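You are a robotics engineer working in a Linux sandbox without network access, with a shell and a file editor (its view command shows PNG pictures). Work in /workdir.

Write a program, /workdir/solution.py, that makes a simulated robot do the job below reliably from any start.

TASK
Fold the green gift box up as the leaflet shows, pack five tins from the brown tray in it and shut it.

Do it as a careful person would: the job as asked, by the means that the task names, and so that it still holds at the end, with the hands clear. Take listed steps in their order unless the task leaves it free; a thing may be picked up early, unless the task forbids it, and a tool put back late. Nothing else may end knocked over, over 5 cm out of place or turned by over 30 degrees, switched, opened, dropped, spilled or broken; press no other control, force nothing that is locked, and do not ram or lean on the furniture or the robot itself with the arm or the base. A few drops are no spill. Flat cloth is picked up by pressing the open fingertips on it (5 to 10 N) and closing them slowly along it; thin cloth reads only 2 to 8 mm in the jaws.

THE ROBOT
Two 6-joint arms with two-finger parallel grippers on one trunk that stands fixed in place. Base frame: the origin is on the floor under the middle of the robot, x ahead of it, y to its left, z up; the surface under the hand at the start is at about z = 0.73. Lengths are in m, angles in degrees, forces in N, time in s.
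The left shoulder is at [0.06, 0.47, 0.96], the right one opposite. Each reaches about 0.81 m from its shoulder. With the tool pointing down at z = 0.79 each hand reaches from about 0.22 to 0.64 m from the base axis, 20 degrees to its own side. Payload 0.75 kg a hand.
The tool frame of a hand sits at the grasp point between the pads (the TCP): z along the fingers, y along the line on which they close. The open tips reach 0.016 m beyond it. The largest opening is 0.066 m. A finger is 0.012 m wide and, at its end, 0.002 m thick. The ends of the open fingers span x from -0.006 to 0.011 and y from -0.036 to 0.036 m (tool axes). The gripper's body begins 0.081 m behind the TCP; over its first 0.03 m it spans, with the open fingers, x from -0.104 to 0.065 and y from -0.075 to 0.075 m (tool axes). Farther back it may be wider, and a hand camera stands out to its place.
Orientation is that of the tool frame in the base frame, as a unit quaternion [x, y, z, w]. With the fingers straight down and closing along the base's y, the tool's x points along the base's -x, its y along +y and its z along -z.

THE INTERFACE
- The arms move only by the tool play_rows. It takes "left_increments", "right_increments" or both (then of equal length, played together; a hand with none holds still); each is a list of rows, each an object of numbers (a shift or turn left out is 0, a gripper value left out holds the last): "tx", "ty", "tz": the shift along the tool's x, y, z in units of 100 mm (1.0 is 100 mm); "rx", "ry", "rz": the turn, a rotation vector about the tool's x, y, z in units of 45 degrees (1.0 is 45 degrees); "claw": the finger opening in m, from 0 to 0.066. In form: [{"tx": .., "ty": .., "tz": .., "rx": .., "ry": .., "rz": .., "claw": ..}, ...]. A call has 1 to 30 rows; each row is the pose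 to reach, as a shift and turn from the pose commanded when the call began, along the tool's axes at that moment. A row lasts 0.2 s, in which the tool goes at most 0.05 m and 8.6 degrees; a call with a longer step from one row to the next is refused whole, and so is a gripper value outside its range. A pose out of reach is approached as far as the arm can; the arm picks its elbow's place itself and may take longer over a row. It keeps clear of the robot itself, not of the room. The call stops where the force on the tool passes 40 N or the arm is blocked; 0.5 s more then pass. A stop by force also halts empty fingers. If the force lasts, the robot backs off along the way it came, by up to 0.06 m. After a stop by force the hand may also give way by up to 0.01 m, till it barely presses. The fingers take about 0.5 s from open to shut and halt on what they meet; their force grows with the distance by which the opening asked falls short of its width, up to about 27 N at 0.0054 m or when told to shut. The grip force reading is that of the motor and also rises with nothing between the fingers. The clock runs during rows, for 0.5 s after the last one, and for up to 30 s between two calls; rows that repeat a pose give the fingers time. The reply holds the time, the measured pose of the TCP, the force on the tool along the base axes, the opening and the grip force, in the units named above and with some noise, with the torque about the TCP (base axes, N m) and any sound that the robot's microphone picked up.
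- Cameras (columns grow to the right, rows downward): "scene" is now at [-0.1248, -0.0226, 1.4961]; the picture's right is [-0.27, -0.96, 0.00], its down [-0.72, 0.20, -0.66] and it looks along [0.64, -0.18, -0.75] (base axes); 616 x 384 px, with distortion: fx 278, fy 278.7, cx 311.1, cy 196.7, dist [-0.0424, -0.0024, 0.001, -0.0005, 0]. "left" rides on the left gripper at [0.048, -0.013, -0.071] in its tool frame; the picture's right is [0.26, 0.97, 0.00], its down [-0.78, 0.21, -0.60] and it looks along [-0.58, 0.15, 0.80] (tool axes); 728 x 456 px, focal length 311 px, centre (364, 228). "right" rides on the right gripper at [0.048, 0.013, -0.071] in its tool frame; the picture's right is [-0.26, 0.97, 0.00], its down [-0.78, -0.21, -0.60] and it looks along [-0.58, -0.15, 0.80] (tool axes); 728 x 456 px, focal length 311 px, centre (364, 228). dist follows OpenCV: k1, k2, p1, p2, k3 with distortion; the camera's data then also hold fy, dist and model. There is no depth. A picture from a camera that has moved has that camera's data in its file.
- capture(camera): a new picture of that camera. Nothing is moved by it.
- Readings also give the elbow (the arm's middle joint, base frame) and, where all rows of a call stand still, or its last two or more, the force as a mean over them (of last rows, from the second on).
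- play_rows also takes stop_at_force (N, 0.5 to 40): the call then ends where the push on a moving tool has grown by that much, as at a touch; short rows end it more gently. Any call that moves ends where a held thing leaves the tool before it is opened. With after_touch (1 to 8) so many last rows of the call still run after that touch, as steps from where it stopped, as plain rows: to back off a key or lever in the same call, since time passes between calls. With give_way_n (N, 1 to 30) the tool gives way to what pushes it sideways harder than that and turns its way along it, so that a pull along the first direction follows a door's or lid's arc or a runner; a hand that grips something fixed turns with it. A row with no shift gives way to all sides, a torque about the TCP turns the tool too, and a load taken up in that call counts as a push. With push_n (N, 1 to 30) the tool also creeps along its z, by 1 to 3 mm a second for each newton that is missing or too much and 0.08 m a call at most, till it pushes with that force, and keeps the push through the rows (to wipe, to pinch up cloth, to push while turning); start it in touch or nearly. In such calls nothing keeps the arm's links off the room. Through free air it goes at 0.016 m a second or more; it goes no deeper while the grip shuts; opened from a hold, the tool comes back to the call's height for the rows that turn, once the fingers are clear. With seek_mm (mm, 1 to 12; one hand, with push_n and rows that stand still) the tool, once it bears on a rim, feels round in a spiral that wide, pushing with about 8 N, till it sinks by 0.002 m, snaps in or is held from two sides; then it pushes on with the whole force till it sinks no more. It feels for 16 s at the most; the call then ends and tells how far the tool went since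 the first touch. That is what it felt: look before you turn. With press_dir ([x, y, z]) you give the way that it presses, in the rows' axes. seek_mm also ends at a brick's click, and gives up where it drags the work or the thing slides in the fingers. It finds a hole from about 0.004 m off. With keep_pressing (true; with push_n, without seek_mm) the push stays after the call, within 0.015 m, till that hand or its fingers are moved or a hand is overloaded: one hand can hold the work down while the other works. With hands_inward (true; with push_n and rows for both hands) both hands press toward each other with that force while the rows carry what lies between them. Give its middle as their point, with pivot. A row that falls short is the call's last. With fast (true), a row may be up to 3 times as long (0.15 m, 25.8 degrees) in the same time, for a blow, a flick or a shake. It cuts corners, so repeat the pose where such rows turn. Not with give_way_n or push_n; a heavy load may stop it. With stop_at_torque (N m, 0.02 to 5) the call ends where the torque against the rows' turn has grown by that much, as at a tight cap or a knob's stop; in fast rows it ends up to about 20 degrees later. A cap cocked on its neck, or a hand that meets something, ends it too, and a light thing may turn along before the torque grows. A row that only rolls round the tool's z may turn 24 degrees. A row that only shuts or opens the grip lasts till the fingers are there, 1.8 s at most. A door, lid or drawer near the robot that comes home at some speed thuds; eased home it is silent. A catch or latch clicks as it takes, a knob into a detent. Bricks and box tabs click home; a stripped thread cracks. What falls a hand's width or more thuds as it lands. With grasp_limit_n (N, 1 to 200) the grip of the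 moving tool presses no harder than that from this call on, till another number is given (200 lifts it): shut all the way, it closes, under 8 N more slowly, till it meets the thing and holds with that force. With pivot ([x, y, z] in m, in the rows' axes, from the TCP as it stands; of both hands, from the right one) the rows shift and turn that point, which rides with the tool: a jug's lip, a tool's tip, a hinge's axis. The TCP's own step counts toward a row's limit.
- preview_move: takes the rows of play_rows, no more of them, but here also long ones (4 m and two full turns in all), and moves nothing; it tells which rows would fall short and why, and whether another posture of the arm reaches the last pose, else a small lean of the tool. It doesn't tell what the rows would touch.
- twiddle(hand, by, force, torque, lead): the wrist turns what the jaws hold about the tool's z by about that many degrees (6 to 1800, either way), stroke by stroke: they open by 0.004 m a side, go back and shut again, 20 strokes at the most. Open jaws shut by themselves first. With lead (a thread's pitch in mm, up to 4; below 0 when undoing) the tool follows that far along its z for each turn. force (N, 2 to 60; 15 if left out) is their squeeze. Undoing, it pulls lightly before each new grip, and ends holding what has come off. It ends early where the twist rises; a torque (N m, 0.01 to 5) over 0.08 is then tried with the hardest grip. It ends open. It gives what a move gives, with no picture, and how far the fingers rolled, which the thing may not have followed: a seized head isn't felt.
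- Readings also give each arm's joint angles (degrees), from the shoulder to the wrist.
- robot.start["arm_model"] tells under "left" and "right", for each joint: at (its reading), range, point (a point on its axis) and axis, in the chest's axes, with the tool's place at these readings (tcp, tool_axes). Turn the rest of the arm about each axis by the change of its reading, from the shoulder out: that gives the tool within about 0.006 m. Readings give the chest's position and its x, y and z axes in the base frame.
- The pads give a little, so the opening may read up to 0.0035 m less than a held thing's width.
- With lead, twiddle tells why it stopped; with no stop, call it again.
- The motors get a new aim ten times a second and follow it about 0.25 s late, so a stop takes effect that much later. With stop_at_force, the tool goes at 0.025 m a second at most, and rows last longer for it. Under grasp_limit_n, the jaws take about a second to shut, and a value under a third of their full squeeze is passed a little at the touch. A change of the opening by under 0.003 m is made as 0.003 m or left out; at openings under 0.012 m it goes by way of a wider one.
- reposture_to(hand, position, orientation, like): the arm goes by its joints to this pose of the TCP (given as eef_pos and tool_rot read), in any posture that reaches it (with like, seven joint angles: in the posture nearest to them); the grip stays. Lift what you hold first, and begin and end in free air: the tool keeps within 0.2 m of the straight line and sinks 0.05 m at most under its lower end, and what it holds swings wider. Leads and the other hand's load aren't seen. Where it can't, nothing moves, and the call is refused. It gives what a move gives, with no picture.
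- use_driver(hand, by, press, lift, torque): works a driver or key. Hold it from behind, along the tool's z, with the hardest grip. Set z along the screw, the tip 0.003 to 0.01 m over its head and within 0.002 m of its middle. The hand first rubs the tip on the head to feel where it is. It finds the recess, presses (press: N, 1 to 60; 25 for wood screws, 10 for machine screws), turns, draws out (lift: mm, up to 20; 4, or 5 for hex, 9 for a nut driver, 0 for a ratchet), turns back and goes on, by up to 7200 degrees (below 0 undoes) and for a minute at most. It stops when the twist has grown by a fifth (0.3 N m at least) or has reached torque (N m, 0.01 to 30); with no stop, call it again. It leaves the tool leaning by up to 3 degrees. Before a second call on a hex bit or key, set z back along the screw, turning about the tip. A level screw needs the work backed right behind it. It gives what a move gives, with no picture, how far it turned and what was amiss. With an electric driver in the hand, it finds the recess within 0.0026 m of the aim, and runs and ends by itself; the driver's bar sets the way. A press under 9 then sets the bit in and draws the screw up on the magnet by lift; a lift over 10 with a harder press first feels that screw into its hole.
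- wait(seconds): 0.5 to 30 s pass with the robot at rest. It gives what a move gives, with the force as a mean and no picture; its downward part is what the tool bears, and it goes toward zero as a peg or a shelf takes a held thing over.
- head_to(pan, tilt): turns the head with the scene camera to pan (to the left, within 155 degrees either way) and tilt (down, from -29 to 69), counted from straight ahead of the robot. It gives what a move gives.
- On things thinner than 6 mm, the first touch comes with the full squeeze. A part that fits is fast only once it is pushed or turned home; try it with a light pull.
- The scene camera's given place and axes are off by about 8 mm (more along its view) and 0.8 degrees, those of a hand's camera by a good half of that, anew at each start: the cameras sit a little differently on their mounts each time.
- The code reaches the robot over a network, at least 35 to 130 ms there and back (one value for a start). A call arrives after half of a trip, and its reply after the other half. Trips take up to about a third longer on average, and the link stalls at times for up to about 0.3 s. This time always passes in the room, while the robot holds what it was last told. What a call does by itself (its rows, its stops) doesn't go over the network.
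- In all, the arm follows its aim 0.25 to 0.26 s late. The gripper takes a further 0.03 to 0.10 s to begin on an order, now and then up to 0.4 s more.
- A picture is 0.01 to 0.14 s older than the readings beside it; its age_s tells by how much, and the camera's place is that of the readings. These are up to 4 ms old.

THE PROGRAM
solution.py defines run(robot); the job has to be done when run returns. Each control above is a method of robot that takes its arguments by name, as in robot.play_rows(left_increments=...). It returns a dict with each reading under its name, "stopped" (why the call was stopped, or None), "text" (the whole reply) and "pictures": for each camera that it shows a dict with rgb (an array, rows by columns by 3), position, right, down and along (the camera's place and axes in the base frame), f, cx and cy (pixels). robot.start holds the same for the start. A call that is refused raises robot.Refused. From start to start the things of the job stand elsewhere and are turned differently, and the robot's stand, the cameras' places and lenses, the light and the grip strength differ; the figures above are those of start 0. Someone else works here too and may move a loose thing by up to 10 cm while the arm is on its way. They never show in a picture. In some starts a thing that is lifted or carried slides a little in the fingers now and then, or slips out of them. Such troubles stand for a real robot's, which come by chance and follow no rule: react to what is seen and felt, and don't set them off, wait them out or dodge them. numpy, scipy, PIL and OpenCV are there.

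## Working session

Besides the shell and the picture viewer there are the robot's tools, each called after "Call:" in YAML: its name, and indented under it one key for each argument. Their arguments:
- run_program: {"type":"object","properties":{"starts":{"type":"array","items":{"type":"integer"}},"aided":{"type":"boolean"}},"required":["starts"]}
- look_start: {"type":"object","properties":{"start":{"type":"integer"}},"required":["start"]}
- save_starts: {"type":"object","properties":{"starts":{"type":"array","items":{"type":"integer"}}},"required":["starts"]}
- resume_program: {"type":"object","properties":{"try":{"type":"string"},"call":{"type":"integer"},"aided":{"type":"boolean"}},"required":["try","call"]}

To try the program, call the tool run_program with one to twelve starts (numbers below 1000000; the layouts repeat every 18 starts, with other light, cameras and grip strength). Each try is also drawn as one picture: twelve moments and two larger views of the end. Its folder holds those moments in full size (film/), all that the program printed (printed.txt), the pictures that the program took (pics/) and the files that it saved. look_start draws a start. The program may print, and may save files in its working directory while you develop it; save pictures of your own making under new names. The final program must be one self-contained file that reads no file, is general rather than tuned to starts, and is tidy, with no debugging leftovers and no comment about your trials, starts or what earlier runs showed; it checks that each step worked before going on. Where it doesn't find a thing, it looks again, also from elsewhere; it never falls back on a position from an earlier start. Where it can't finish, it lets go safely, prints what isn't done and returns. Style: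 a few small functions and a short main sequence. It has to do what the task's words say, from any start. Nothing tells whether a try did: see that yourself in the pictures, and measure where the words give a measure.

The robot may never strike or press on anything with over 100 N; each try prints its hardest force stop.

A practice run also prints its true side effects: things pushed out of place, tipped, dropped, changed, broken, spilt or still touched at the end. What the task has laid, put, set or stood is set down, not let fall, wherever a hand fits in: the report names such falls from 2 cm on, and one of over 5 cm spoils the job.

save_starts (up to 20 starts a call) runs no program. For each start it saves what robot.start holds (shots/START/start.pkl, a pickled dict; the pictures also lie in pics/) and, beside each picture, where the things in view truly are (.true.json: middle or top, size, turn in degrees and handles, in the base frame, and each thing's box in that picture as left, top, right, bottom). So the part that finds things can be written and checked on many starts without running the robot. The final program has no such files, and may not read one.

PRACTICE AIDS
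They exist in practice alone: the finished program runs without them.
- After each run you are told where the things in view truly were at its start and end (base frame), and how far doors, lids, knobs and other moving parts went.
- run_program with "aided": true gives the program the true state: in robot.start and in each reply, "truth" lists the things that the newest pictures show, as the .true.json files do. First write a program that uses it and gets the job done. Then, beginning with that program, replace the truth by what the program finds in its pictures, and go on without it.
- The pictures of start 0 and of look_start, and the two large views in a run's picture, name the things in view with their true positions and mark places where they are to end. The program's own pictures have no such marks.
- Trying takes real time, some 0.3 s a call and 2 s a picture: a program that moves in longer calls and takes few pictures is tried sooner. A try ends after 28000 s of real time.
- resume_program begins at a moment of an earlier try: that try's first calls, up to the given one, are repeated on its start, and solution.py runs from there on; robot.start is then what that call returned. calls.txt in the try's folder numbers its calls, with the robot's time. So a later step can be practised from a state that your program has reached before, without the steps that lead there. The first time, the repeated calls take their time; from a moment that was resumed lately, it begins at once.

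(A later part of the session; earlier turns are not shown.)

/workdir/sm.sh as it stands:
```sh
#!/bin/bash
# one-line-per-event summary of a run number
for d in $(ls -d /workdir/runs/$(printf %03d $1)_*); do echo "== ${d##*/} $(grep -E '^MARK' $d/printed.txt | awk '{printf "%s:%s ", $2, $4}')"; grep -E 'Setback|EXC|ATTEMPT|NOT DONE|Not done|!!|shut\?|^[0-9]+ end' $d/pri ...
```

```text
                                                                                                                                                                                                                                                                                                                                                                                                                                                                                                                                                                                                                                                                                                                                                                                                                                                                                                                                                                                                                                                                                                                                                                                                                                                                                                                                                                                                                                                                                                                                                                                                                                                                                                                                                                                                                                                                                                                                                                                                                                                                                         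                                                                                                                                                                                                                                                                                                                                                                                                                                                                                                         .

start 3: the program ran to its end; ended at 515 s after 325 calls; force stops 0; side effects: tea sample is still touched; picture: runs/059_start3/film.png
truly, at the start (base frame, m): green gift box middle [0.41, 0.059, 0.731], turned -3.0 degrees; tin middle [0.452, -0.301, 0.749], turned 127.0 degrees; green gift box inside top [0.41, 0.061, 0.733], turned -3.0 degrees; tin middle [0.509, -0.257, 0.749], turned 77.0 degrees; tin middle [0.395, -0.344, 0.749], turned 177.0 degrees; tin middle [0.443, -0.23, 0.749], turned 102.0 degrees; tin middle [0.386, -0.273, 0.749], turned 152.0 degrees; green gift box left side middle [0.299, 0.066, 0.731], turned to 0.0 degrees (shut 90.0, open 0.0); green gift box left front ear middle [0.292, -0.052, 0.731], turned to -0.0 degrees (shut 90.0, open 0.0); green gift box left back ear middle [0.306, 0.182, 0.731], turned to 0.0 degrees (shut 90.0, open 0.0); green gift box front wall middle [0.403, -0.058, 0.731], turned to -0.0 degrees (shut 90.0, open 0.0); green gift box back wall middle [0.417, 0.175, 0.731], turned to -0.0 degrees (shut 90.0, open 0.0); brown tray middle [0.433, -0.276, 0.737], turned 127.0 degrees; green gift box wall top middle [0.401, -0.086, 0.731], turned to -0.0 degrees (shut 90.0, open 0.0); green gift box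 right side middle [0.522, 0.052, 0.731], turned to 0.0 degrees (shut 90.0, open 0.0); green gift box inner wall middle [0.4, -0.114, 0.731], turned to 0.0 degrees (shut 90.0, open 0.0)
truly, at the end (base frame, m): green gift box middle [0.333, 0.038, 0.731], turned -5.0 degrees; tin middle [0.366, 0.08, 0.745], turned 147.0 degrees; green gift box inside top [0.333, 0.04, 0.733], turned -5.0 degrees; tin middle [0.305, 0.088, 0.745], turned 133.0 degrees; tin middle [0.333, 0.04, 0.806], turned 113.0 degrees; tin middle [0.395, -0.344, 0.749], turned 177.0 degrees; green gift box right side middle [0.444, 0.029, 0.732], turned to 0.0 degrees (shut 90.0, open 0.0); green gift box left side middle [0.221, 0.047, 0.732], turned to 0.0 degrees (shut 90.0, open 0.0); green gift box back wall middle [0.342, 0.155, 0.732], turned to 0.0 degrees (shut 90.0, open 0.0); green gift box front wall middle [0.323, -0.078, 0.732], turned to 0.0 degrees (shut 90.0, open 0.0); green gift box wall top middle [0.321, -0.106, 0.732], turned to -0.0 degrees (shut 90.0, open 0.0); green gift box right back ear middle [0.453, 0.145, 0.732], turned to 0.0 degrees (shut 90.0, open 0.0); green gift box left back ear middle [0.231, 0.163, 0.732], turned to 0.0 degrees (shut 90.0, open 0.0); green gift box right front ear middle [0.434, -0.088, 0.732], turned to 0.0 degrees (shut 90.0, open 0.0); green gift box left front ear middle [0.212, -0.07, 0.732], turned to 0.0 degrees (shut 90.0, open 0.0); green gift box inner wall middle [0.319, -0.134, 0.732], turned to -0.0 degrees (shut 90.0, open 0.0)
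truly, parts that move: green gift box left side turns from 90 (shut) to 0 (open) degrees: 0 at the start, 0 to 0 on the way, 0 at the end; green gift box left front ear turns from 90 (shut) to 0 (open) degrees: -0 at the start, -0 to -0 on the way, 0 at the end; green gift box left back ear turns from 90 (shut) to 0 (open) degrees: 0 at the start, 0 to 0 on the way, 0 at the end; green gift box front wall turns from 90 (shut) to 0 (open) degrees: -0 at the start, -0 to -0 on the way, 0 at the end; green gift box back wall turns from 90 (shut) to 0 (open) degrees: -0 at the start, -0 to -0 on the way, 0 at the end; green gift box wall top turns from 90 (shut) to 0 (open) degrees: -0 at the start, -0 to -0 on the way, -0 at the end; green gift box right side turns from 90 (shut) to 0 (open) degrees: 0 at the start, 0 to 0 on the way, 0 at the end; green gift box inner wall turns from 90 (shut) to 0 (open) degrees: 0 at the start, 0 to 0 on the way, -0 at the end
                                                                                                                                                                                                                                                                                                                                                                                                                                                                                                                                                                                                                                                                                                                                                                                                                                                                                                                                                                                                                                                                                                                                                                                                                                                                                                                                                                                                                                                                                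                                                                                                                                                                                                                                                                                                                                                                                                                                                                                                                                                                                                                                                                                                                                                                                                                                                                                                                                                                                                                                                                                                                  .

start 4: the program ran to its end; ended at 228 s after 170 calls; force stops 0; side effects: none; picture: runs/059_start4/film.png
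truly, at the start (base frame, m): green gift box middle [0.402, 0.28, 0.731], turned 21.0 degrees; tin middle [0.353, -0.18, 0.749], turned -165.0 degrees; green gift box inside top [0.401, 0.282, 0.733], turned 21.0 degrees; tin middle [0.366, -0.109, 0.749], turned 145.0 degrees; tin middle [0.433, -0.084, 0.749], turned 120.0 degrees; tin middle [0.421, -0.155, 0.749], turned 170.0 degrees; tin middle [0.408, -0.226, 0.749], turned -140.0 degrees; green gift box left front ear middle [0.341, 0.13, 0.731], turned to -0.0 degrees (shut 90.0, open 0.0); green gift box left side middle [0.298, 0.239, 0.731], turned to 0.0 degrees (shut 90.0, open 0.0); green gift box front wall middle [0.444, 0.171, 0.731], turned to -0.0 degrees (shut 90.0, open 0.0); green gift box wall top middle [0.455, 0.145, 0.731], turned to -0.0 degrees (shut 90.0, open 0.0); green gift box inner wall middle [0.465, 0.119, 0.731], turned to 0.0 degrees (shut 90.0, open 0.0); brown tray middle [0.39, -0.15, 0.737], turned 170.0 degrees; green gift box left back ear middle [0.256, 0.348, 0.731], turned to 0.0 degrees (shut 90.0, open 0.0); green gift box right front ear middle [0.548, 0.211, 0.731], turned to -0.0 degrees (shut 90.0, open 0.0); green gift box back wall middle [0.359, 0.389, 0.731], turned to -0.0 degrees (shut 90.0, open 0.0)
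truly, at the end (base frame, m): green gift box middle [0.341, 0.174, 0.731], turned 14.0 degrees; tin middle [0.362, 0.22, 0.745], turned 30.0 degrees; green gift box inside top [0.34, 0.175, 0.733], turned 14.0 degrees; tin middle [0.294, 0.205, 0.745], turned 58.0 degrees; tin middle [0.42, -0.153, 0.749], turned 170.0 degrees; tin middle [0.353, -0.18, 0.749], turned -165.0 degrees; tin middle [0.408, -0.226, 0.749], turned -140.0 degrees; green gift box lid flap middle [0.258, 0.498, 0.731], turned to 0.0 degrees (shut 90.0, open 0.0); green gift box right lid wing middle [0.382, 0.423, 0.732], turned to 0.0 degrees (shut 90.0, open 0.0); green gift box lid middle [0.284, 0.395, 0.732], turned to -0.0 degrees (shut 90.0, open 0.0); green gift box right back ear middle [0.42, 0.314, 0.732], turned to 0.0 degrees (shut 90.0, open 0.0); green gift box back wall middle [0.312, 0.287, 0.732], turned to 0.0 degrees (shut 90.0, open 0.0); green gift box left back ear middle [0.204, 0.259, 0.732], turned to 0.0 degrees (shut 90.0, open 0.0); yellow t-shirt middle [0.583, 0.785, 0.741], its own corners (two of the hem, then the upper outer ends) [[0.693, 0.813, 0.743], [0.692, 0.737, 0.738], [0.613, 0.719, 0.739], [0.612, 0.848, 0.741]], the middle of its top edge [0.695, 0.79, 0.739], 28% lying open
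truly, parts that move: green gift box left front ear turns from 90 (shut) to 0 (open) degrees: -0 at the start, -0 to -0 on the way, 0 at the end; green gift box left side turns from 90 (shut) to 0 (open) degrees: 0 at the start, 0 to 0 on the way, 0 at the end; green gift box front wall turns from 90 (shut) to 0 (open) degrees: -0 at the start, -0 to -0 on the way, 0 at the end; green gift box wall top turns from 90 (shut) to 0 (open) degrees: -0 at the start, -0 to -0 on the way, 0 at the end; green gift box inner wall turns from 90 (shut) to 0 (open) degrees: 0 at the start, 0 to 0 on the way, 0 at the end; green gift box left back ear turns from 90 (shut) to 0 (open) degrees: 0 at the start, 0 to 0 on the way, 0 at the end; green gift box right front ear turns from 90 (shut) to 0 (open) degrees: -0 at the start, -0 to -0 on the way, 0 at the end; green gift box back wall turns from 90 (shut) to 0 (open) degrees: -0 at the start, -0 to -0 on the way, 0 at the end
                                                                                                                                                                                                                                                                                                                                                                                                                                                                                                                                                                                                                                                                                                                                                                                                                                                                                                                                                                                                                                                                                                                                                                                                                                                                                                                                                                                                                                                                          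                                                                                                                                                                                                                                                                                                                                                                                                                                                                                                                                                                                                                                                                                                                                                                                                                                                                                                                                                                                                                                                                                                                        .

start 5: the program ran to its end; ended at 194 s after 153 calls; force stops 4, the hardest at 55 N; side effects: none; picture: runs/059_start5/film.png
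truly, at the start (base frame, m): green gift box middle [0.356, 0.345, 0.731], turned 27.0 degrees; tin middle [0.418, 0.015, 0.749], turned 20.0 degrees; green gift box inside top [0.355, 0.346, 0.733], turned 27.0 degrees; tin middle [0.382, -0.047, 0.749], turned -30.0 degrees; tin middle [0.418, -0.109, 0.749], turned -55.0 degrees; tin middle [0.346, -0.11, 0.749], turned -80.0 degrees; tin middle [0.454, -0.047, 0.749], turned -5.0 degrees; brown tray middle [0.409, -0.063, 0.737], turned -30.0 degrees; green gift box front wall middle [0.408, 0.24, 0.731], turned to -0.0 degrees (shut 90.0, open 0.0); green gift box wall top middle [0.421, 0.215, 0.731], turned to -0.0 degrees (shut 90.0, open 0.0); green gift box inner wall middle [0.433, 0.19, 0.731], turned to 0.0 degrees (shut 90.0, open 0.0); green gift box left front ear middle [0.309, 0.19, 0.731], turned to -0.0 degrees (shut 90.0, open 0.0); green gift box left side middle [0.256, 0.295, 0.731], turned to 0.0 degrees (shut 90.0, open 0.0); green gift box right front ear middle [0.508, 0.289, 0.731], turned to -0.0 degrees (shut 90.0, open 0.0); green gift box right side middle [0.456, 0.395, 0.731], turned to 0.0 degrees (shut 90.0, open 0.0); green gift box back wall middle [0.304, 0.449, 0.731], turned to -0.0 degrees (shut 90.0, open 0.0)
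truly, at the end (base frame, m): green gift box middle [0.356, 0.345, 0.731], turned 27.0 degrees; tin middle [0.373, 0.396, 0.745], turned -57.0 degrees; green gift box inside top [0.355, 0.346, 0.733], turned 27.0 degrees; tin middle [0.314, 0.366, 0.745], turned 53.0 degrees; tin middle [0.418, -0.109, 0.749], turned -55.0 degrees; tin middle [0.346, -0.11, 0.749], turned -80.0 degrees; tin middle [0.454, -0.047, 0.749], turned -5.0 degrees; green gift box right lid wing middle [0.344, 0.597, 0.732], turned to 0.0 degrees (shut 90.0, open 0.0); green gift box lid middle [0.254, 0.549, 0.732], turned to -0.1 degrees (shut 90.0, open 0.0); green gift box right back ear middle [0.404, 0.498, 0.732], turned to 0.1 degrees (shut 90.0, open 0.0); green gift box back wall middle [0.304, 0.449, 0.732], turned to 0.0 degrees (shut 90.0, open 0.0); green gift box lid flap middle [0.206, 0.645, 0.732], turned to 0.0 degrees (shut 90.0, open 0.0); green gift box right side middle [0.456, 0.394, 0.732], turned to 0.1 degrees (shut 90.0, open 0.0); green gift box left side middle [0.256, 0.295, 0.732], turned to 0.0 degrees (shut 90.0, open 0.0)
truly, parts that move: green gift box front wall turns from 90 (shut) to 0 (open) degrees: -0 at the start, -0 to -0 on the way, -0 at the end; green gift box wall top turns from 90 (shut) to 0 (open) degrees: -0 at the start, -0 to -0 on the way, -0 at the end; green gift box inner wall turns from 90 (shut) to 0 (open) degrees: 0 at the start, 0 to 0 on the way, -0 at the end; green gift box left front ear turns from 90 (shut) to 0 (open) degrees: -0 at the start, -0 to -0 on the way, 0 at the end; green gift box left side turns from 90 (shut) to 0 (open) degrees: 0 at the start, 0 to 0 on the way, 0 at the end; green gift box right front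 ear turns from 90 (shut) to 0 (open) degrees: -0 at the start, -0 to -0 on the way, -0 at the end; green gift box right side turns from 90 (shut) to 0 (open) degrees: 0 at the start, 0 to 0.1 on the way, 0.1 at the end; green gift box back wall turns from 90 (shut) to 0 (open) degrees: -0 at the start, -0 to 0.1 on the way, 0 at the end
                                                                                                                                                                                                                                                                                                                                                                                                                                                                                                                                                                                                                                                                                                                                                                                                                                                                                                                                                                                                                                                                                                                                                                                                                                                                                                                                                                                                                                                                                                                                                                                                                                                                                                                                                                                                                                                                                                                                                                                                                                                                                                                                            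                                                                                                                                                                                                                                                                                                                                                                                                                                                      .

start 6: the program ran to its end; ended at 576 s after 325 calls; force stops 0; side effects: none; picture: runs/059_start6/film.png
truly, at the start (base frame, m): green gift box middle [0.412, 0.057, 0.731], turned 32.0 degrees; tin middle [0.395, -0.256, 0.749], turned 43.0 degrees; green gift box inside top [0.412, 0.059, 0.733], turned 32.0 degrees; tin middle [0.356, -0.196, 0.749], turned 68.0 degrees; tin middle [0.324, -0.26, 0.749], turned 93.0 degrees; tin middle [0.252, -0.264, 0.749], turned 143.0 degrees; tin middle [0.284, -0.2, 0.749], turned 118.0 degrees; brown tray middle [0.322, -0.229, 0.737], turned 93.0 degrees; green gift box left side middle [0.318, -0.002, 0.731], turned to 0.0 degrees (shut 90.0, open 0.0); green gift box left back ear middle [0.256, 0.097, 0.731], turned to 0.0 degrees (shut 90.0, open 0.0); green gift box back wall middle [0.35, 0.156, 0.731], turned to -0.0 degrees (shut 90.0, open 0.0); green gift box left front ear middle [0.38, -0.102, 0.731], turned to -0.0 degrees (shut 90.0, open 0.0); green gift box front wall middle [0.474, -0.042, 0.731], turned to -0.0 degrees (shut 90.0, open 0.0); green gift box right side middle [0.507, 0.116, 0.731], turned to 0.0 degrees (shut 90.0, open 0.0); green gift box wall top middle [0.489, -0.066, 0.731], turned to -0.0 degrees (shut 90.0, open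 0.0); green gift box right back ear middle [0.445, 0.215, 0.731], turned to 0.0 degrees (shut 90.0, open 0.0)
truly, at the end (base frame, m): green gift box middle [0.335, 0.065, 0.731], turned 32.0 degrees; tin middle [0.34, 0.118, 0.745], turned 53.0 degrees; green gift box inside top [0.335, 0.066, 0.733], turned 32.0 degrees; tin middle [0.301, -0.188, 0.749], turned 113.0 degrees; tin middle [0.324, -0.26, 0.749], turned 93.0 degrees; tin middle [0.252, -0.264, 0.749], turned 143.0 degrees; brown tray middle [0.322, -0.229, 0.737], turned 93.0 degrees; green gift box left front ear middle [0.304, -0.094, 0.732], turned to 0.0 degrees (shut 90.0, open 0.0); green gift box inner wall middle [0.428, -0.082, 0.732], turned to -0.0 degrees (shut 90.0, open 0.0); green gift box wall top middle [0.413, -0.058, 0.732], turned to -0.0 degrees (shut 90.0, open 0.0); green gift box front wall middle [0.398, -0.034, 0.732], turned to 0.0 degrees (shut 90.0, open 0.0); green gift box left side middle [0.241, 0.005, 0.732], turned to 0.0 degrees (shut 90.0, open 0.0); green gift box right front ear middle [0.492, 0.025, 0.732], turned to 0.0 degrees (shut 90.0, open 0.0); green gift box left back ear middle [0.179, 0.104, 0.732], turned to 0.0 degrees (shut 90.0, open 0.0); green gift box right side middle [0.43, 0.124, 0.732], turned to 0.0 degrees (shut 90.0, open 0.0); green gift box back wall middle [0.273, 0.163, 0.731], turned to -0.0 degrees (shut 90.0, open 0.0)
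truly, parts that move: green gift box left side turns from 90 (shut) to 0 (open) degrees: 0 at the start, 0 to 0 on the way, 0 at the end; green gift box left back ear turns from 90 (shut) to 0 (open) degrees: 0 at the start, 0 to 0 on the way, 0 at the end; green gift box back wall turns from 90 (shut) to 0 (open) degrees: -0 at the start, -0 to -0 on the way, -0 at the end; green gift box left front ear turns from 90 (shut) to 0 (open) degrees: -0 at the start, -0 to -0 on the way, 0 at the end; green gift box front wall turns from 90 (shut) to 0 (open) degrees: -0 at the start, -0 to -0 on the way, 0 at the end; green gift box right side turns from 90 (shut) to 0 (open) degrees: 0 at the start, 0 to 0 on the way, 0 at the end; green gift box wall top turns from 90 (shut) to 0 (open) degrees: -0 at the start, -0 to -0 on the way, -0 at the end; green gift box right back ear turns from 90 (shut) to 0 (open) degrees: 0 at the start, 0 to 0 on the way, 0 at the end
                                                                                                                                                                                                                                                                                                                                                                                                                                                                                                                                                                                                                                                                                                                                                                                                                                                                                                                                                                                                                                                                                                                                                                                                                                                                                                                                                                                                                                                                            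                                                                                                                                                                                                                                                                                                                                                                                                                                                                                                                                                                                                                                                                                                                                                                                                                                                                                                                                                                                                                                                                                                                      .

start 8: the program ran to its end; ended at 558 s after 325 calls; force stops 0; side effects: none; picture: runs/059_start8/film.png
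truly, at the start (base frame, m): green gift box middle [0.388, 0.129, 0.731], turned 12.0 degrees; tin middle [0.299, -0.215, 0.749], turned 33.0 degrees; green gift box inside top [0.388, 0.131, 0.733], turned 12.0 degrees; tin middle [0.279, -0.284, 0.749], turned -17.0 degrees; tin middle [0.258, -0.353, 0.749], turned -67.0 degrees; tin middle [0.327, -0.336, 0.749], turned -42.0 degrees; tin middle [0.348, -0.267, 0.749], turned 8.0 degrees; green gift box left front ear middle [0.304, -0.009, 0.731], turned to -0.0 degrees (shut 90.0, open 0.0); green gift box left side middle [0.279, 0.105, 0.731], turned to 0.0 degrees (shut 90.0, open 0.0); green gift box front wall middle [0.413, 0.015, 0.731], turned to -0.0 degrees (shut 90.0, open 0.0); green gift box wall top middle [0.419, -0.012, 0.731], turned to -0.0 degrees (shut 90.0, open 0.0); green gift box inner wall middle [0.425, -0.04, 0.731], turned to 0.0 degrees (shut 90.0, open 0.0); green gift box left back ear middle [0.254, 0.219, 0.731], turned to 0.0 degrees (shut 90.0, open 0.0); green gift box right front ear middle [0.522, 0.039, 0.731], turned to -0.0 degrees (shut 90.0, open 0.0); green gift box back wall middle [0.363, 0.243, 0.731], turned to -0.0 degrees (shut 90.0, open 0.0); brown tray middle [0.308, -0.293, 0.737], turned -17.0 degrees
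truly, at the end (base frame, m): green gift box middle [0.322, 0.047, 0.731], turned 12.0 degrees; tin middle [0.346, 0.097, 0.745], turned 3.0 degrees; green gift box inside top [0.322, 0.049, 0.733], turned 12.0 degrees; tin middle [0.343, -0.24, 0.749], turned 3.0 degrees; tin middle [0.258, -0.353, 0.749], turned -67.0 degrees; tin middle [0.328, -0.336, 0.749], turned -42.0 degrees; tin middle [0.279, -0.284, 0.749], turned -17.0 degrees; brown tray middle [0.308, -0.293, 0.737], turned -17.0 degrees; green gift box inner wall middle [0.357, -0.123, 0.732], turned to 0.0 degrees (shut 90.0, open 0.0); green gift box wall top middle [0.351, -0.095, 0.732], turned to 0.0 degrees (shut 90.0, open 0.0); green gift box front wall middle [0.346, -0.067, 0.732], turned to 0.0 degrees (shut 90.0, open 0.0); green gift box left front ear middle [0.236, -0.09, 0.732], turned to 0.1 degrees (shut 90.0, open 0.0); green gift box right front ear middle [0.455, -0.046, 0.732], turned to 0.0 degrees (shut 90.0, open 0.0); green gift box left side middle [0.213, 0.025, 0.732], turned to 0.0 degrees (shut 90.0, open 0.0); green gift box right side middle [0.432, 0.069, 0.732], turned to 0.0 degrees (shut 90.0, open 0.0); green gift box lid flap middle [0.255, 0.375, 0.731], turned to 0.0 degrees (shut 90.0, open 0.0)
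truly, parts that move: green gift box left front ear turns from 90 (shut) to 0 (open) degrees: -0 at the start, -0 to 0.1 on the way, 0.1 at the end; green gift box left side turns from 90 (shut) to 0 (open) degrees: 0 at the start, 0 to 0 on the way, 0 at the end; green gift box front wall turns from 90 (shut) to 0 (open) degrees: -0 at the start, -0 to -0 on the way, 0 at the end; green gift box wall top turns from 90 (shut) to 0 (open) degrees: -0 at the start, -0 to -0 on the way, 0 at the end; green gift box inner wall turns from 90 (shut) to 0 (open) degrees: 0 at the start, 0 to 0 on the way, 0 at the end; green gift box left back ear turns from 90 (shut) to 0 (open) degrees: 0 at the start, 0 to 0.1 on the way, 0.1 at the end; green gift box right front ear turns from 90 (shut) to 0 (open) degrees: -0 at the start, -0 to -0 on the way, 0 at the end; green gift box back wall turns from 90 (shut) to 0 (open) degrees: -0 at the start, -0 to -0 on the way, 0 at the end
                                                                                                                                                                                                                                                                                                                                                                                                                                                                                                                                                                                                                                                                                                                                                                                                                                                                                                                                                                                                                                                                                                                                                                                                                                                                                                                                                                                                                                                                   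                                                                                                                                                                                                                                                                                                                                                                                                                                                                                                                                                                                                                                                                                                                                                                                                                                                                                                                                                                                                                                                                                                                               .

start 9: the program ran to its end; ended at 292 s after 206 calls; force stops 4, the hardest at 50 N; side effects: none; picture: runs/059_start9/film.png
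truly, at the start (base frame, m): green gift box middle [0.327, 0.263, 0.731], turned 4.0 degrees; tin middle [0.373, -0.025, 0.749], turned 28.0 degrees; green gift box inside top [0.327, 0.265, 0.733], turned 4.0 degrees; tin middle [0.345, -0.091, 0.749], turned -22.0 degrees; tin middle [0.417, -0.082, 0.749], turned 3.0 degrees; tin middle [0.389, -0.148, 0.749], turned -47.0 degrees; tin middle [0.318, -0.158, 0.749], turned -72.0 degrees; brown tray middle [0.374, -0.103, 0.737], turned -22.0 degrees; green gift box front wall middle [0.335, 0.147, 0.731], turned to -0.0 degrees (shut 90.0, open 0.0); green gift box right side middle [0.439, 0.271, 0.731], turned to 0.0 degrees (shut 90.0, open 0.0); green gift box wall top middle [0.337, 0.118, 0.731], turned to -0.0 degrees (shut 90.0, open 0.0); green gift box right front ear middle [0.446, 0.153, 0.731], turned to -0.0 degrees (shut 90.0, open 0.0); green gift box inner wall middle [0.339, 0.09, 0.731], turned to 0.0 degrees (shut 90.0, open 0.0); green gift box left side middle [0.216, 0.256, 0.731], turned to 0.0 degrees (shut 90.0, open 0.0); green gift box left front ear middle [0.224, 0.138, 0.731], turned to -0.0 degrees (shut 90.0, open 0.0); green gift box back wall middle [0.319, 0.38, 0.731], turned to -0.0 degrees (shut 90.0, open 0.0)
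truly, at the end (base frame, m): green gift box middle [0.325, 0.265, 0.731], turned 2.0 degrees; tin middle [0.354, 0.309, 0.745], turned 101.0 degrees; green gift box inside top [0.325, 0.267, 0.733], turned 2.0 degrees; tin middle [0.293, 0.305, 0.745], turned -113.0 degrees; tin middle [0.416, -0.082, 0.749], turned 3.0 degrees; tin middle [0.389, -0.148, 0.749], turned -47.0 degrees; tin middle [0.318, -0.158, 0.749], turned -72.0 degrees; green gift box lid flap middle [0.311, 0.6, 0.732], turned to 0.0 degrees (shut 90.0, open 0.0); green gift box lid middle [0.315, 0.493, 0.732], turned to -0.1 degrees (shut 90.0, open 0.0); green gift box right lid wing middle [0.417, 0.501, 0.732], turned to 0.0 degrees (shut 90.0, open 0.0); green gift box left lid wing middle [0.214, 0.492, 0.732], turned to -0.0 degrees (shut 90.0, open 0.0); green gift box back wall middle [0.32, 0.382, 0.732], turned to 0.1 degrees (shut 90.0, open 0.0); green gift box right back ear middle [0.432, 0.386, 0.732], turned to 0.1 degrees (shut 90.0, open 0.0); green gift box left back ear middle [0.209, 0.377, 0.732], turned to 0.0 degrees (shut 90.0, open 0.0); yellow t-shirt middle [0.533, 0.785, 0.741], its own corners (two of the hem, then the upper outer ends) [[0.643, 0.813, 0.743], [0.642, 0.737, 0.738], [0.563, 0.719, 0.739], [0.562, 0.848, 0.741]], the middle of its top edge [0.645, 0.79, 0.739], 28% lying open; green gift box right side middle [0.437, 0.27, 0.732], turned to 0.0 degrees (shut 90.0, open 0.0)
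truly, parts that move: green gift box front wall turns from 90 (shut) to 0 (open) degrees: -0 at the start, -0 to -0 on the way, 0 at the end; green gift box right side turns from 90 (shut) to 0 (open) degrees: 0 at the start, 0 to 0 on the way, 0 at the end; green gift box wall top turns from 90 (shut) to 0 (open) degrees: -0 at the start, -0 to -0 on the way, -0 at the end; green gift box right front ear turns from 90 (shut) to 0 (open) degrees: -0 at the start, -0 to -0 on the way, 0 at the end; green gift box inner wall turns from 90 (shut) to 0 (open) degrees: 0 at the start, 0 to 0 on the way, -0 at the end; green gift box left side turns from 90 (shut) to 0 (open) degrees: 0 at the start, 0 to 0 on the way, 0 at the end; green gift box left front ear turns from 90 (shut) to 0 (open) degrees: -0 at the start, -0 to -0 on the way, -0 at the end; green gift box back wall turns from 90 (shut) to 0 (open) degrees: -0 at the start, -0 to 0.1 on the way, 0.1 at the end
                                                                                                                                                                                                                                                                                                                                                                                                                                                                                                                                                                                                                                                                                                                                                                                                                                                                                                                                                                                                                                                                                                                                                                                                                                                                                                                                                                                                                                                                       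                                                                                                                                                                                                                                                                                                                                                                                                                                                                                                                                                                                                                                                                                                                                                                                                                                                                                                                                                                                                                                                                                                                           .

start 11: the program ran to its end; ended at 196 s after 144 calls; force stops 1, the hardest at 40 N; side effects: none; picture: runs/059_start11/film.png
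truly, at the start (base frame, m): green gift box middle [0.406, 0.291, 0.731], turned 0.0 degrees; tin middle [0.496, -0.095, 0.749], turned -104.0 degrees; green gift box inside top [0.406, 0.293, 0.733], turned 0.0 degrees; tin middle [0.426, -0.078, 0.749], turned -154.0 degrees; tin middle [0.446, -0.147, 0.749], turned -129.0 degrees; tin middle [0.516, -0.164, 0.749], turned -79.0 degrees; tin middle [0.566, -0.112, 0.749], turned -54.0 degrees; green gift box left front ear middle [0.294, 0.174, 0.731], turned to -0.0 degrees (shut 90.0, open 0.0); green gift box wall top middle [0.405, 0.146, 0.731], turned to -0.0 degrees (shut 90.0, open 0.0); green gift box front wall middle [0.405, 0.174, 0.731], turned to -0.0 degrees (shut 90.0, open 0.0); green gift box inner wall middle [0.405, 0.118, 0.731], turned to 0.0 degrees (shut 90.0, open 0.0); green gift box left side middle [0.294, 0.291, 0.731], turned to 0.0 degrees (shut 90.0, open 0.0); green gift box right front ear middle [0.517, 0.173, 0.731], turned to -0.0 degrees (shut 90.0, open 0.0); brown tray middle [0.488, -0.126, 0.737], turned -104.0 degrees; green gift box right side middle [0.517, 0.291, 0.731], turned to 0.0 degrees (shut 90.0, open 0.0); green gift box left back ear middle [0.295, 0.408, 0.731], turned to 0.0 degrees (shut 90.0, open 0.0)
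truly, at the end (base frame, m): green gift box middle [0.323, 0.167, 0.732], turned 0.0 degrees; tin middle [0.362, 0.217, 0.745], turned -76.0 degrees; green gift box inside top [0.323, 0.168, 0.733], turned 0.0 degrees; tin middle [0.452, -0.122, 0.757], turned -18.0 degrees; tin middle [0.441, -0.154, 0.749], turned -122.0 degrees; tin middle [0.516, -0.164, 0.749], turned -79.0 degrees; tin middle [0.566, -0.112, 0.749], turned -54.0 degrees; green gift box lid flap middle [0.323, 0.502, 0.731], turned to 0.0 degrees (shut 90.0, open 0.0); green gift box lid middle [0.323, 0.395, 0.731], turned to 0.0 degrees (shut 90.0, open 0.0); green gift box right lid wing middle [0.424, 0.399, 0.732], turned to 0.0 degrees (shut 90.0, open 0.0); green gift box left lid wing middle [0.221, 0.398, 0.732], turned to 0.0 degrees (shut 90.0, open 0.0); green gift box back wall middle [0.323, 0.283, 0.731], turned to -0.0 degrees (shut 90.0, open 0.0); green gift box right back ear middle [0.435, 0.283, 0.732], turned to 0.0 degrees (shut 90.0, open 0.0); green gift box left back ear middle [0.212, 0.283, 0.732], turned to 0.0 degrees (shut 90.0, open 0.0)
truly, parts that move: green gift box left front ear turns from 90 (shut) to 0 (open) degrees: -0 at the start, -0 to -0 on the way, 0 at the end; green gift box wall top turns from 90 (shut) to 0 (open) degrees: -0 at the start, -0 to -0 on the way, 0 at the end; green gift box front wall turns from 90 (shut) to 0 (open) degrees: -0 at the start, -0 to -0 on the way, 0 at the end; green gift box inner wall turns from 90 (shut) to 0 (open) degrees: 0 at the start, 0 to 0 on the way, 0 at the end; green gift box left side turns from 90 (shut) to 0 (open) degrees: 0 at the start, 0 to 0 on the way, 0 at the end; green gift box right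 front ear turns from 90 (shut) to 0 (open) degrees: -0 at the start, -0 to -0 on the way, 0 at the end; green gift box right side turns from 90 (shut) to 0 (open) degrees: 0 at the start, 0 to 0 on the way, 0 at the end; green gift box left back ear turns from 90 (shut) to 0 (open) degrees: 0 at the start, 0 to 0 on the way, 0 at the end
                                                                                                                                                                                                                                                                                                                                                                                                                                                                                                                                                                                                                                                                                                                                                                                                                                                                                                                                                                                                                                                                                                                                                                                                                                                                                                                                                                                                                                                                                                                                                                                                                                                                                                                                                                                                                                                                                                                                                                                                                                                                                                                                           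                                                                                                                                                                                                                                                                                                                                                                                                                                                       .

start 14: the program ran to its end; ended at 563 s after 325 calls; force stops 0; side effects: tea sample is still touched; picture: runs/059_start14/film.png
truly, at the start (base frame, m): green gift box middle [0.34, 0.113, 0.731], turned 22.0 degrees; tin middle [0.41, -0.277, 0.749], turned -34.0 degrees; green gift box inside top [0.339, 0.114, 0.733], turned 22.0 degrees; tin middle [0.421, -0.206, 0.749], turned 16.0 degrees; tin middle [0.354, -0.231, 0.749], turned -9.0 degrees; tin middle [0.343, -0.302, 0.749], turned -59.0 degrees; tin middle [0.366, -0.16, 0.749], turned 41.0 degrees; green gift box front wall middle [0.384, 0.005, 0.731], turned to -0.0 degrees (shut 90.0, open 0.0); green gift box wall top middle [0.395, -0.022, 0.731], turned to -0.0 degrees (shut 90.0, open 0.0); green gift box inner wall middle [0.405, -0.048, 0.731], turned to 0.0 degrees (shut 90.0, open 0.0); green gift box left front ear middle [0.281, -0.038, 0.731], turned to -0.0 degrees (shut 90.0, open 0.0); green gift box left side middle [0.236, 0.071, 0.731], turned to 0.0 degrees (shut 90.0, open 0.0); green gift box right front ear middle [0.487, 0.046, 0.731], turned to -0.0 degrees (shut 90.0, open 0.0); green gift box right side middle [0.443, 0.155, 0.731], turned to 0.0 degrees (shut 90.0, open 0.0); brown tray middle [0.385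, -0.236, 0.737], turned -9.0 degrees; green gift box back wall middle [0.296, 0.221, 0.731], turned to -0.0 degrees (shut 90.0, open 0.0)
truly, at the end (base frame, m): green gift box middle [0.323, 0.097, 0.731], turned 22.0 degrees; tin middle [0.339, 0.151, 0.745], turned -5.0 degrees; green gift box inside top [0.322, 0.099, 0.733], turned 22.0 degrees; tin middle [0.278, 0.124, 0.805], turned 20.0 degrees; tin middle [0.354, -0.231, 0.749], turned -9.0 degrees; tin middle [0.343, -0.302, 0.749], turned -59.0 degrees; tin middle [0.41, -0.277, 0.749], turned -34.0 degrees; green gift box back wall middle [0.28, 0.206, 0.732], turned to 0.0 degrees (shut 90.0, open 0.0); green gift box left side middle [0.22, 0.056, 0.732], turned to 0.0 degrees (shut 90.0, open 0.0); green gift box left back ear middle [0.176, 0.164, 0.732], turned to 0.0 degrees (shut 90.0, open 0.0); green gift box right side middle [0.427, 0.139, 0.732], turned to 0.0 degrees (shut 90.0, open 0.0); green gift box front wall middle [0.367, -0.011, 0.732], turned to 0.0 degrees (shut 90.0, open 0.0); green gift box right back ear middle [0.383, 0.247, 0.732], turned to 0.0 degrees (shut 90.0, open 0.0); green gift box left front ear middle [0.263, -0.053, 0.732], turned to 0.0 degrees (shut 90.0, open 0.0); green gift box wall top middle [0.377, -0.037, 0.732], turned to -0.0 degrees (shut 90.0, open 0.0); green gift box lid middle [0.238, 0.309, 0.732], turned to -0.0 degrees (shut 90.0, open 0.0)
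truly, parts that move: green gift box front wall turns from 90 (shut) to 0 (open) degrees: -0 at the start, -0 to -0 on the way, 0 at the end; green gift box wall top turns from 90 (shut) to 0 (open) degrees: -0 at the start, -0 to -0 on the way, -0 at the end; green gift box inner wall turns from 90 (shut) to 0 (open) degrees: 0 at the start, 0 to 0 on the way, -0 at the end; green gift box left front ear turns from 90 (shut) to 0 (open) degrees: -0 at the start, -0 to -0 on the way, 0 at the end; green gift box left side turns from 90 (shut) to 0 (open) degrees: 0 at the start, 0 to 0 on the way, 0 at the end; green gift box right front ear turns from 90 (shut) to 0 (open) degrees: -0 at the start, -0 to -0 on the way, 0 at the end; green gift box right side turns from 90 (shut) to 0 (open) degrees: 0 at the start, 0 to 0 on the way, 0 at the end; green gift box back wall turns from 90 (shut) to 0 (open) degrees: -0 at the start, -0 to -0 on the way, 0 at the end
                                                                                                                                                                                                                                                                                                                                                                                                                                                                                                                                                                                                                                                                                                                                                                                                                                                                                                                                                                                                                                                                                                                                                                                                                                                                                                                                                                                                                                                                           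                                                                                                                                                                                                                                                                                                                                                                                                                                                                                                                                                                                                                                                                                                                                                                                                                                                                                                                                                                                                                                                                                                                       .

start 16: the program ran to its end; ended at 634 s after 354 calls; force stops 0; side effects: none; picture: runs/059_start16/film.png
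truly, at the start (base frame, m): green gift box middle [0.363, 0.128, 0.731], turned 2.0 degrees; tin middle [0.317, -0.245, 0.749], turned -84.0 degrees; green gift box inside top [0.363, 0.129, 0.733], turned 2.0 degrees; tin middle [0.397, -0.126, 0.749], turned 16.0 degrees; tin middle [0.357, -0.185, 0.749], turned -34.0 degrees; tin middle [0.388, -0.25, 0.749], turned -59.0 degrees; tin middle [0.428, -0.19, 0.749], turned -9.0 degrees; brown tray middle [0.383, -0.203, 0.737], turned -34.0 degrees; green gift box front wall middle [0.368, 0.011, 0.731], turned to -0.0 degrees (shut 90.0, open 0.0); green gift box wall top middle [0.369, -0.017, 0.731], turned to -0.0 degrees (shut 90.0, open 0.0); green gift box inner wall middle [0.37, -0.045, 0.731], turned to 0.0 degrees (shut 90.0, open 0.0); green gift box left front ear middle [0.256, 0.006, 0.731], turned to -0.0 degrees (shut 90.0, open 0.0); green gift box right front ear middle [0.479, 0.015, 0.731], turned to -0.0 degrees (shut 90.0, open 0.0); green gift box left side middle [0.251, 0.123, 0.731], turned to 0.0 degrees (shut 90.0, open 0.0); green gift box right side middle [0.474, 0.132, 0.731], turned to 0.0 degrees (shut 90.0, open 0.0); gift box leaflet middle [0.619, 0.173, 0.863], turned -94.0 degrees
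truly, at the end (base frame, m): green gift box middle [0.32, 0.12, 0.731], turned 2.0 degrees; tin middle [0.347, 0.161, 0.745], turned 76.0 degrees; green gift box inside top [0.32, 0.122, 0.733], turned 2.0 degrees; tin middle [0.349, -0.175, 0.749], turned -35.0 degrees; tin middle [0.317, -0.245, 0.749], turned -84.0 degrees; tin middle [0.388, -0.25, 0.749], turned -59.0 degrees; tin middle [0.428, -0.19, 0.749], turned -9.0 degrees; brown tray middle [0.383, -0.203, 0.737], turned -34.0 degrees; green gift box inner wall middle [0.326, -0.053, 0.732], turned to 0.0 degrees (shut 90.0, open 0.0); green gift box wall top middle [0.325, -0.025, 0.732], turned to 0.0 degrees (shut 90.0, open 0.0); green gift box front wall middle [0.324, 0.003, 0.732], turned to 0.0 degrees (shut 90.0, open 0.0); green gift box right front ear middle [0.435, 0.006, 0.732], turned to 0.0 degrees (shut 90.0, open 0.0); green gift box left front ear middle [0.213, -0.001, 0.732], turned to 0.0 degrees (shut 90.0, open 0.0); green gift box lid flap middle [0.309, 0.455, 0.732], turned to 0.0 degrees (shut 90.0, open 0.0); green gift box right side middle [0.432, 0.124, 0.732], turned to 0.0 degrees (shut 90.0, open 0.0); green gift box lid middle [0.312, 0.348, 0.732], turned to -0.0 degrees (shut 90.0, open 0.0)
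truly, parts that move: green gift box front wall turns from 90 (shut) to 0 (open) degrees: -0 at the start, -0 to -0 on the way, 0 at the end; green gift box wall top turns from 90 (shut) to 0 (open) degrees: -0 at the start, -0 to -0 on the way, 0 at the end; green gift box inner wall turns from 90 (shut) to 0 (open) degrees: 0 at the start, 0 to 0 on the way, 0 at the end; green gift box left front ear turns from 90 (shut) to 0 (open) degrees: -0 at the start, -0 to -0 on the way, 0 at the end; green gift box right front ear turns from 90 (shut) to 0 (open) degrees: -0 at the start, -0 to -0 on the way, 0 at the end; green gift box left side turns from 90 (shut) to 0 (open) degrees: 0 at the start, 0 to 0 on the way, 0 at the end; green gift box right side turns from 90 (shut) to 0 (open) degrees: 0 at the start, 0 to 0 on the way, 0 at the end; green gift box lid flap turns from 90 (shut) to 0 (open) degrees: 0 at the start, 0 to 0 on the way, 0 at the end
                                                                                                                                                                                                                                                                                                                                                                                                                                                                                                                                                                                                                                                                                                                                                                                                                                                                                                                                                                                                                                                                                                                                                                                                                                                                                                                                                                                                                                                                                 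                                                                                                                                                                                                                                                                                                                                                                                                                                                                                                                                                                                                                                                                                                                                                                                                                                                                                                                                                                                                                                                                                                                 .

start 17: the program ran to its end; ended at 519 s after 322 calls; force stops 0; side effects: tea sample is still touched; picture: runs/059_start17/film.png
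truly, at the start (base frame, m): green gift box middle [0.473, 0.271, 0.731], turned 22.0 degrees; tin middle [0.384, -0.14, 0.749], turned -96.0 degrees; green gift box inside top [0.473, 0.273, 0.733], turned 22.0 degrees; tin middle [0.414, -0.205, 0.749], turned -71.0 degrees; tin middle [0.456, -0.147, 0.749], turned -46.0 degrees; tin middle [0.343, -0.198, 0.749], turned -121.0 degrees; tin middle [0.313, -0.133, 0.749], turned -146.0 degrees; green gift box left front ear middle [0.414, 0.12, 0.731], turned to -0.0 degrees (shut 90.0, open 0.0); green gift box left side middle [0.37, 0.229, 0.731], turned to 0.0 degrees (shut 90.0, open 0.0); brown tray middle [0.381, -0.17, 0.737], turned -96.0 degrees; green gift box left back ear middle [0.327, 0.337, 0.731], turned to 0.0 degrees (shut 90.0, open 0.0); green gift box front wall middle [0.517, 0.163, 0.731], turned to -0.0 degrees (shut 90.0, open 0.0); green gift box wall top middle [0.527, 0.136, 0.731], turned to -0.0 degrees (shut 90.0, open 0.0); green gift box inner wall middle [0.538, 0.11, 0.731], turned to 0.0 degrees (shut 90.0, open 0.0); green gift box back wall middle [0.43, 0.379, 0.731], turned to -0.0 degrees (shut 90.0, open 0.0); green gift box right front ear middle [0.621, 0.203, 0.731], turned to -0.0 degrees (shut 90.0, open 0.0)
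truly, at the end (base frame, m): green gift box middle [0.327, 0.128, 0.731], turned 24.0 degrees; tin middle [0.336, 0.181, 0.745], turned 125.0 degrees; green gift box inside top [0.326, 0.13, 0.733], turned 24.0 degrees; tin middle [0.281, 0.158, 0.745], turned -126.0 degrees; tin middle [0.439, -0.131, 0.816], turned -51.0 degrees; tin middle [0.343, -0.198, 0.749], turned -121.0 degrees; tin middle [0.414, -0.205, 0.749], turned -71.0 degrees; brown tray middle [0.381, -0.17, 0.737], turned -96.0 degrees; green gift box inner wall middle [0.397, -0.03, 0.732], turned to -0.0 degrees (shut 90.0, open 0.0); green gift box wall top middle [0.386, -0.004, 0.732], turned to -0.0 degrees (shut 90.0, open 0.0); green gift box front wall middle [0.374, 0.022, 0.732], turned to 0.0 degrees (shut 90.0, open 0.0); green gift box left front ear middle [0.273, -0.024, 0.732], turned to 0.1 degrees (shut 90.0, open 0.0); green gift box right front ear middle [0.476, 0.067, 0.732], turned to 0.1 degrees (shut 90.0, open 0.0); green gift box left side middle [0.225, 0.083, 0.732], turned to 0.0 degrees (shut 90.0, open 0.0); green gift box right side middle [0.429, 0.174, 0.732], turned to 0.1 degrees (shut 90.0, open 0.0); green gift box right lid wing middle [0.325, 0.381, 0.732], turned to 0.0 degrees (shut 90.0, open 0.0)
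truly, parts that move: green gift box left front ear turns from 90 (shut) to 0 (open) degrees: -0 at the start, -0 to 0.1 on the way, 0.1 at the end; green gift box left side turns from 90 (shut) to 0 (open) degrees: 0 at the start, 0 to 0 on the way, 0 at the end; green gift box left back ear turns from 90 (shut) to 0 (open) degrees: 0 at the start, 0 to 0.1 on the way, 0.1 at the end; green gift box front wall turns from 90 (shut) to 0 (open) degrees: -0 at the start, -0 to -0 on the way, 0 at the end; green gift box wall top turns from 90 (shut) to 0 (open) degrees: -0 at the start, -0 to -0 on the way, -0 at the end; green gift box inner wall turns from 90 (shut) to 0 (open) degrees: 0 at the start, 0 to 0 on the way, -0 at the end; green gift box back wall turns from 90 (shut) to 0 (open) degrees: -0 at the start, -0 to -0 on the way, 0 at the end; green gift box right front ear turns from 90 (shut) to 0 (open) degrees: -0 at the start, -0 to 0.1 on the way, 0.1 at the end
                                                                                                                                                                                                                                                                                                                                                                                                                                                                                                                                                                                                                                                                                                                                                                                                                                                                                                                                                                                                                                                                                                                                                                                                                                                                                                                                                                                                                                                              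                                                                                                                                                                                                                                                                                                                                                                                                                                                                                                                                                                                                                                                                                                                                                                                                                                                                                                                                                                                                                                                                                                                                    .
```

```bash
cd /workdir && ./sm.sh 59 4 | cut -c1-150; sed -n '/MARK ready/,$p' runs/059_start14/printed.txt | cut -c1-150 | sed -n 1,40p
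```

```text
== 059_start1 ready:61 tins:209 
ATTEMPT FAILED 141 the box does not look as it should
210 end [0.324, 0.17, 0.731] -16.0 0 
== 059_start11 ready:61 tins:143 
Setback: the left arm: stopped in row 2 (left hand): the force on the tool passed its limit at 40 N 
Setback: the left hand has no room
ATTEMPT FAILED 131 the tin is not between the fingers
Setback: the right hand has no room
== 059_start14 ready:64 
ATTEMPT FAILED 116 the box does not look as it should
ATTEMPT FAILED 130 the box does not look as it should
ATTEMPT FAILED 139 the tin is not between the fingers
ATTEMPT FAILED 153 the box does not look as it should
== 059_start16 ready:93 
ATTEMPT FAILED 141 the box does not look as it should
ATTEMPT FAILED 155 the box does not look as it should
ATTEMPT FAILED 169 the box does not look as it should
ATTEMPT FAILED 183 the box does not look as it should
== 059_start17 ready:61 
ATTEMPT FAILED 135 the box does not look as it should
ATTEMPT FAILED 153 the box does not look as it should
ATTEMPT FAILED 170 the box does not look as it should
ATTEMPT FAILED 184 the box does not look as it should
== 059_start2 ready:93 tins:165 
Setback: the left arm: stopped in row 3 (left hand): the force on the tool passed its limit at 52 N 
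Setback: the left arm: stopped in row 2 (left hand): the force on the tool passed its limit at 61 N 
Setback: the left arm: stopped in row 3 (left hand): the force on the tool passed its limit at 54 N 
Setback: the left arm: stopped in row 3 (left hand): the force on the tool passed its limit at 48 N 
== 059_start3 ready:64 
ATTEMPT FAILED 133 the box does not look as it should
ATTEMPT FAILED 147 the box does not look as it should
ATTEMPT FAILED 162 the box does not look as it should
ATTEMPT FAILED 177 the box does not look as it should
== 059_start4 ready:61 tins:169 
Setback: the right hand has no room
ATTEMPT FAILED 152 the box does not look as it should
Setback: the right hand has no room
Setback: the right hand has no room
== 059_start5 ready:61 tins:152 
Setback: the left arm: stopped in row 2 (left hand): the force on the tool passed its limit at 54 N 
Setback: the left arm: stopped in row 6 (left hand): the force on the tool passed its limit at 48 N 
Setback: the left arm: stopped in row 6 (left hand): the force on the tool passed its limit at 40 N 
Setback: the left arm: stopped in row 2 (left hand): the force on the tool passed its limit at 55 N 
== 059_start6 ready:64 
ATTEMPT FAILED 105 the box does not look as it should
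ATTEMPT FAILED 119 the box does not look as it should
ATTEMPT FAILED 133 the box does not look as it should
ATTEMPT FAILED 147 the box does not look as it should
== 059_start8 ready:64 
ATTEMPT FAILED 90 the tin is no longer there
ATTEMPT FAILED 96 the tin is no longer there
ATTEMPT FAILED 102 the tin is no longer there
ATTEMPT FAILED 108 the tin is no longer there
== 059_start9 ready:122 tins:205 
Setback: the left arm: stopped in row 6 (left hand): the force on the tool passed its limit at 40 N 
Setback: the left arm: stopped in row 2 (left hand): the force on the tool passed its limit at 50 N 
Setback: the left arm: stopped in row 6 (left hand): the force on the tool passed its limit at 40 N 
Setback: the left arm: stopped in row 2 (left hand): the force on the tool passed its limit at 45 N 
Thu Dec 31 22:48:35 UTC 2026
MARK ready call 64 t 94.6
. 65 see [334. 121.  23.] 
. 66 see [334. 121.  23.] 
. tins [[-153.0, -382.0], [-115.0, -323.0], [-76.0, -262.0], [-81.0, -386.0], [-42.0, -324.0]]
SLIDE [334.3 120.9  22.9] -> [315.  107.   22.9]
. choose left 5 (0, 60, 225, 0) room 24.0 [-0. 55. 62.]
 69 see [335. 125.  23.] err [ 1.1  4.4 -0.2] mis [0.2] 
 76 see [333. 123.  23.] err [ 1.   4.3 -0.4] mis [0.2] 
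SLIDE [333.3 123.1  22.6] -> [315.  107.   22.6]
. choose left 5 (0, 60, 225, 0) room 24.0 [-0. 55. 63.]
 79 see [333. 123.  23.] err [ 1.1  4.2 -0.4] mis [0.2] 
 86 see [319. 109.  23.] err [ 1.6  4.4 -0.4] mis [0.3] 
. 88 see [318. 105.  23.] 
. tins [[-130.0, -375.0], [-92.0, -316.0], [-54.0, -254.0], [-19.0, -316.0], [-58.0, -378.0]]
. choose right 939 (90, 45, -44) room -1.0 [  54.   59. -129.]
.   tin [ -54.1 -254.1    6. ] [ -55.7 -255.4    6. ] [ 364.8 -151.8  736. ]
.  93 tin    [-34, -250, 20, 1, 0, 1] w 40.3 g 33.1 F [-6 -3  5] 
 97 see [318. 106.  23.] err [ 1.   0.8 -0.2] mis [3.] 
.  102 put    [22, 60, 17, 2, -2, 0] w 40.3 g 32.9 F [ -6 -11   9] 
. 106 see [318. 105.  23.] 
. tins [[-129.0, -375.0], [-92.0, -316.0], [-19.0, -316.0], [-58.0, -378.0], [33.0, 45.0]]
. choose right 778 (60, 60, -36) room 5.0 [  59.   38. -111.]
.   tin [ -19.4 -316.3    6. ] [ -21.7 -314.1    6. ] [ 418.7 -192.9  736. ]
.  111 tin    [-36, -300, 20, 1, 0, 0] w 40.5 g 33.0 F [-4 -1  4] 
ATTEMPT FAILED 116 the box does not look as it should
. 120 see [318. 105.  23.] 
. tins [[-129.0, -375.0], [-92.0, -316.0], [-20.0, -317.0], [-58.0, -378.0], [34.0, 45.0]]
. choose right 778 (60, 60, -36) room 5.0 [  59.   38. -111.]
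.   tin [ -19.9 -317.2    6. ] [ -21.9 -316.8    6. ] [ 419.5 -195.5  736. ]
.  125 tin    [-36, -304, 19, 2, -1, 0] w 40.5 g 32.7 F [-2 -1  3] 
ATTEMPT FAILED 130 the box does not look as it should
. 134 see [318. 105.  23.] 
. tins [[-130.0, -375.0], [-21.0, -318.0], [-92.0, -316.0], [-58.0, -378.0], [34.0, 45.0]]
. choose right 778 (60, 60, -36) room 5.0 [  59.   38. -112.]
.   tin [ -21.3 -317.9    6. ] [ -22.7 -316.5    6. ] [ 418.8 -195.6  736. ]
.  139 tin    [-19, -313, 19, 1, 0, 0] w 0.0 g 25.8 F [-7 -1  4] 
ATTEMPT FAILED 139 the tin is not between the fingers
. 143 see [318. 105.  23.] 
. tins [[-129.0, -375.0], [-22.0, -284.0], [-92.0, -316.0], [-58.0, -378.0], [33.0, 45.0]]
. choose right 778 (60, 60, -36) room 5.0 [  61.   35. -109.]
```

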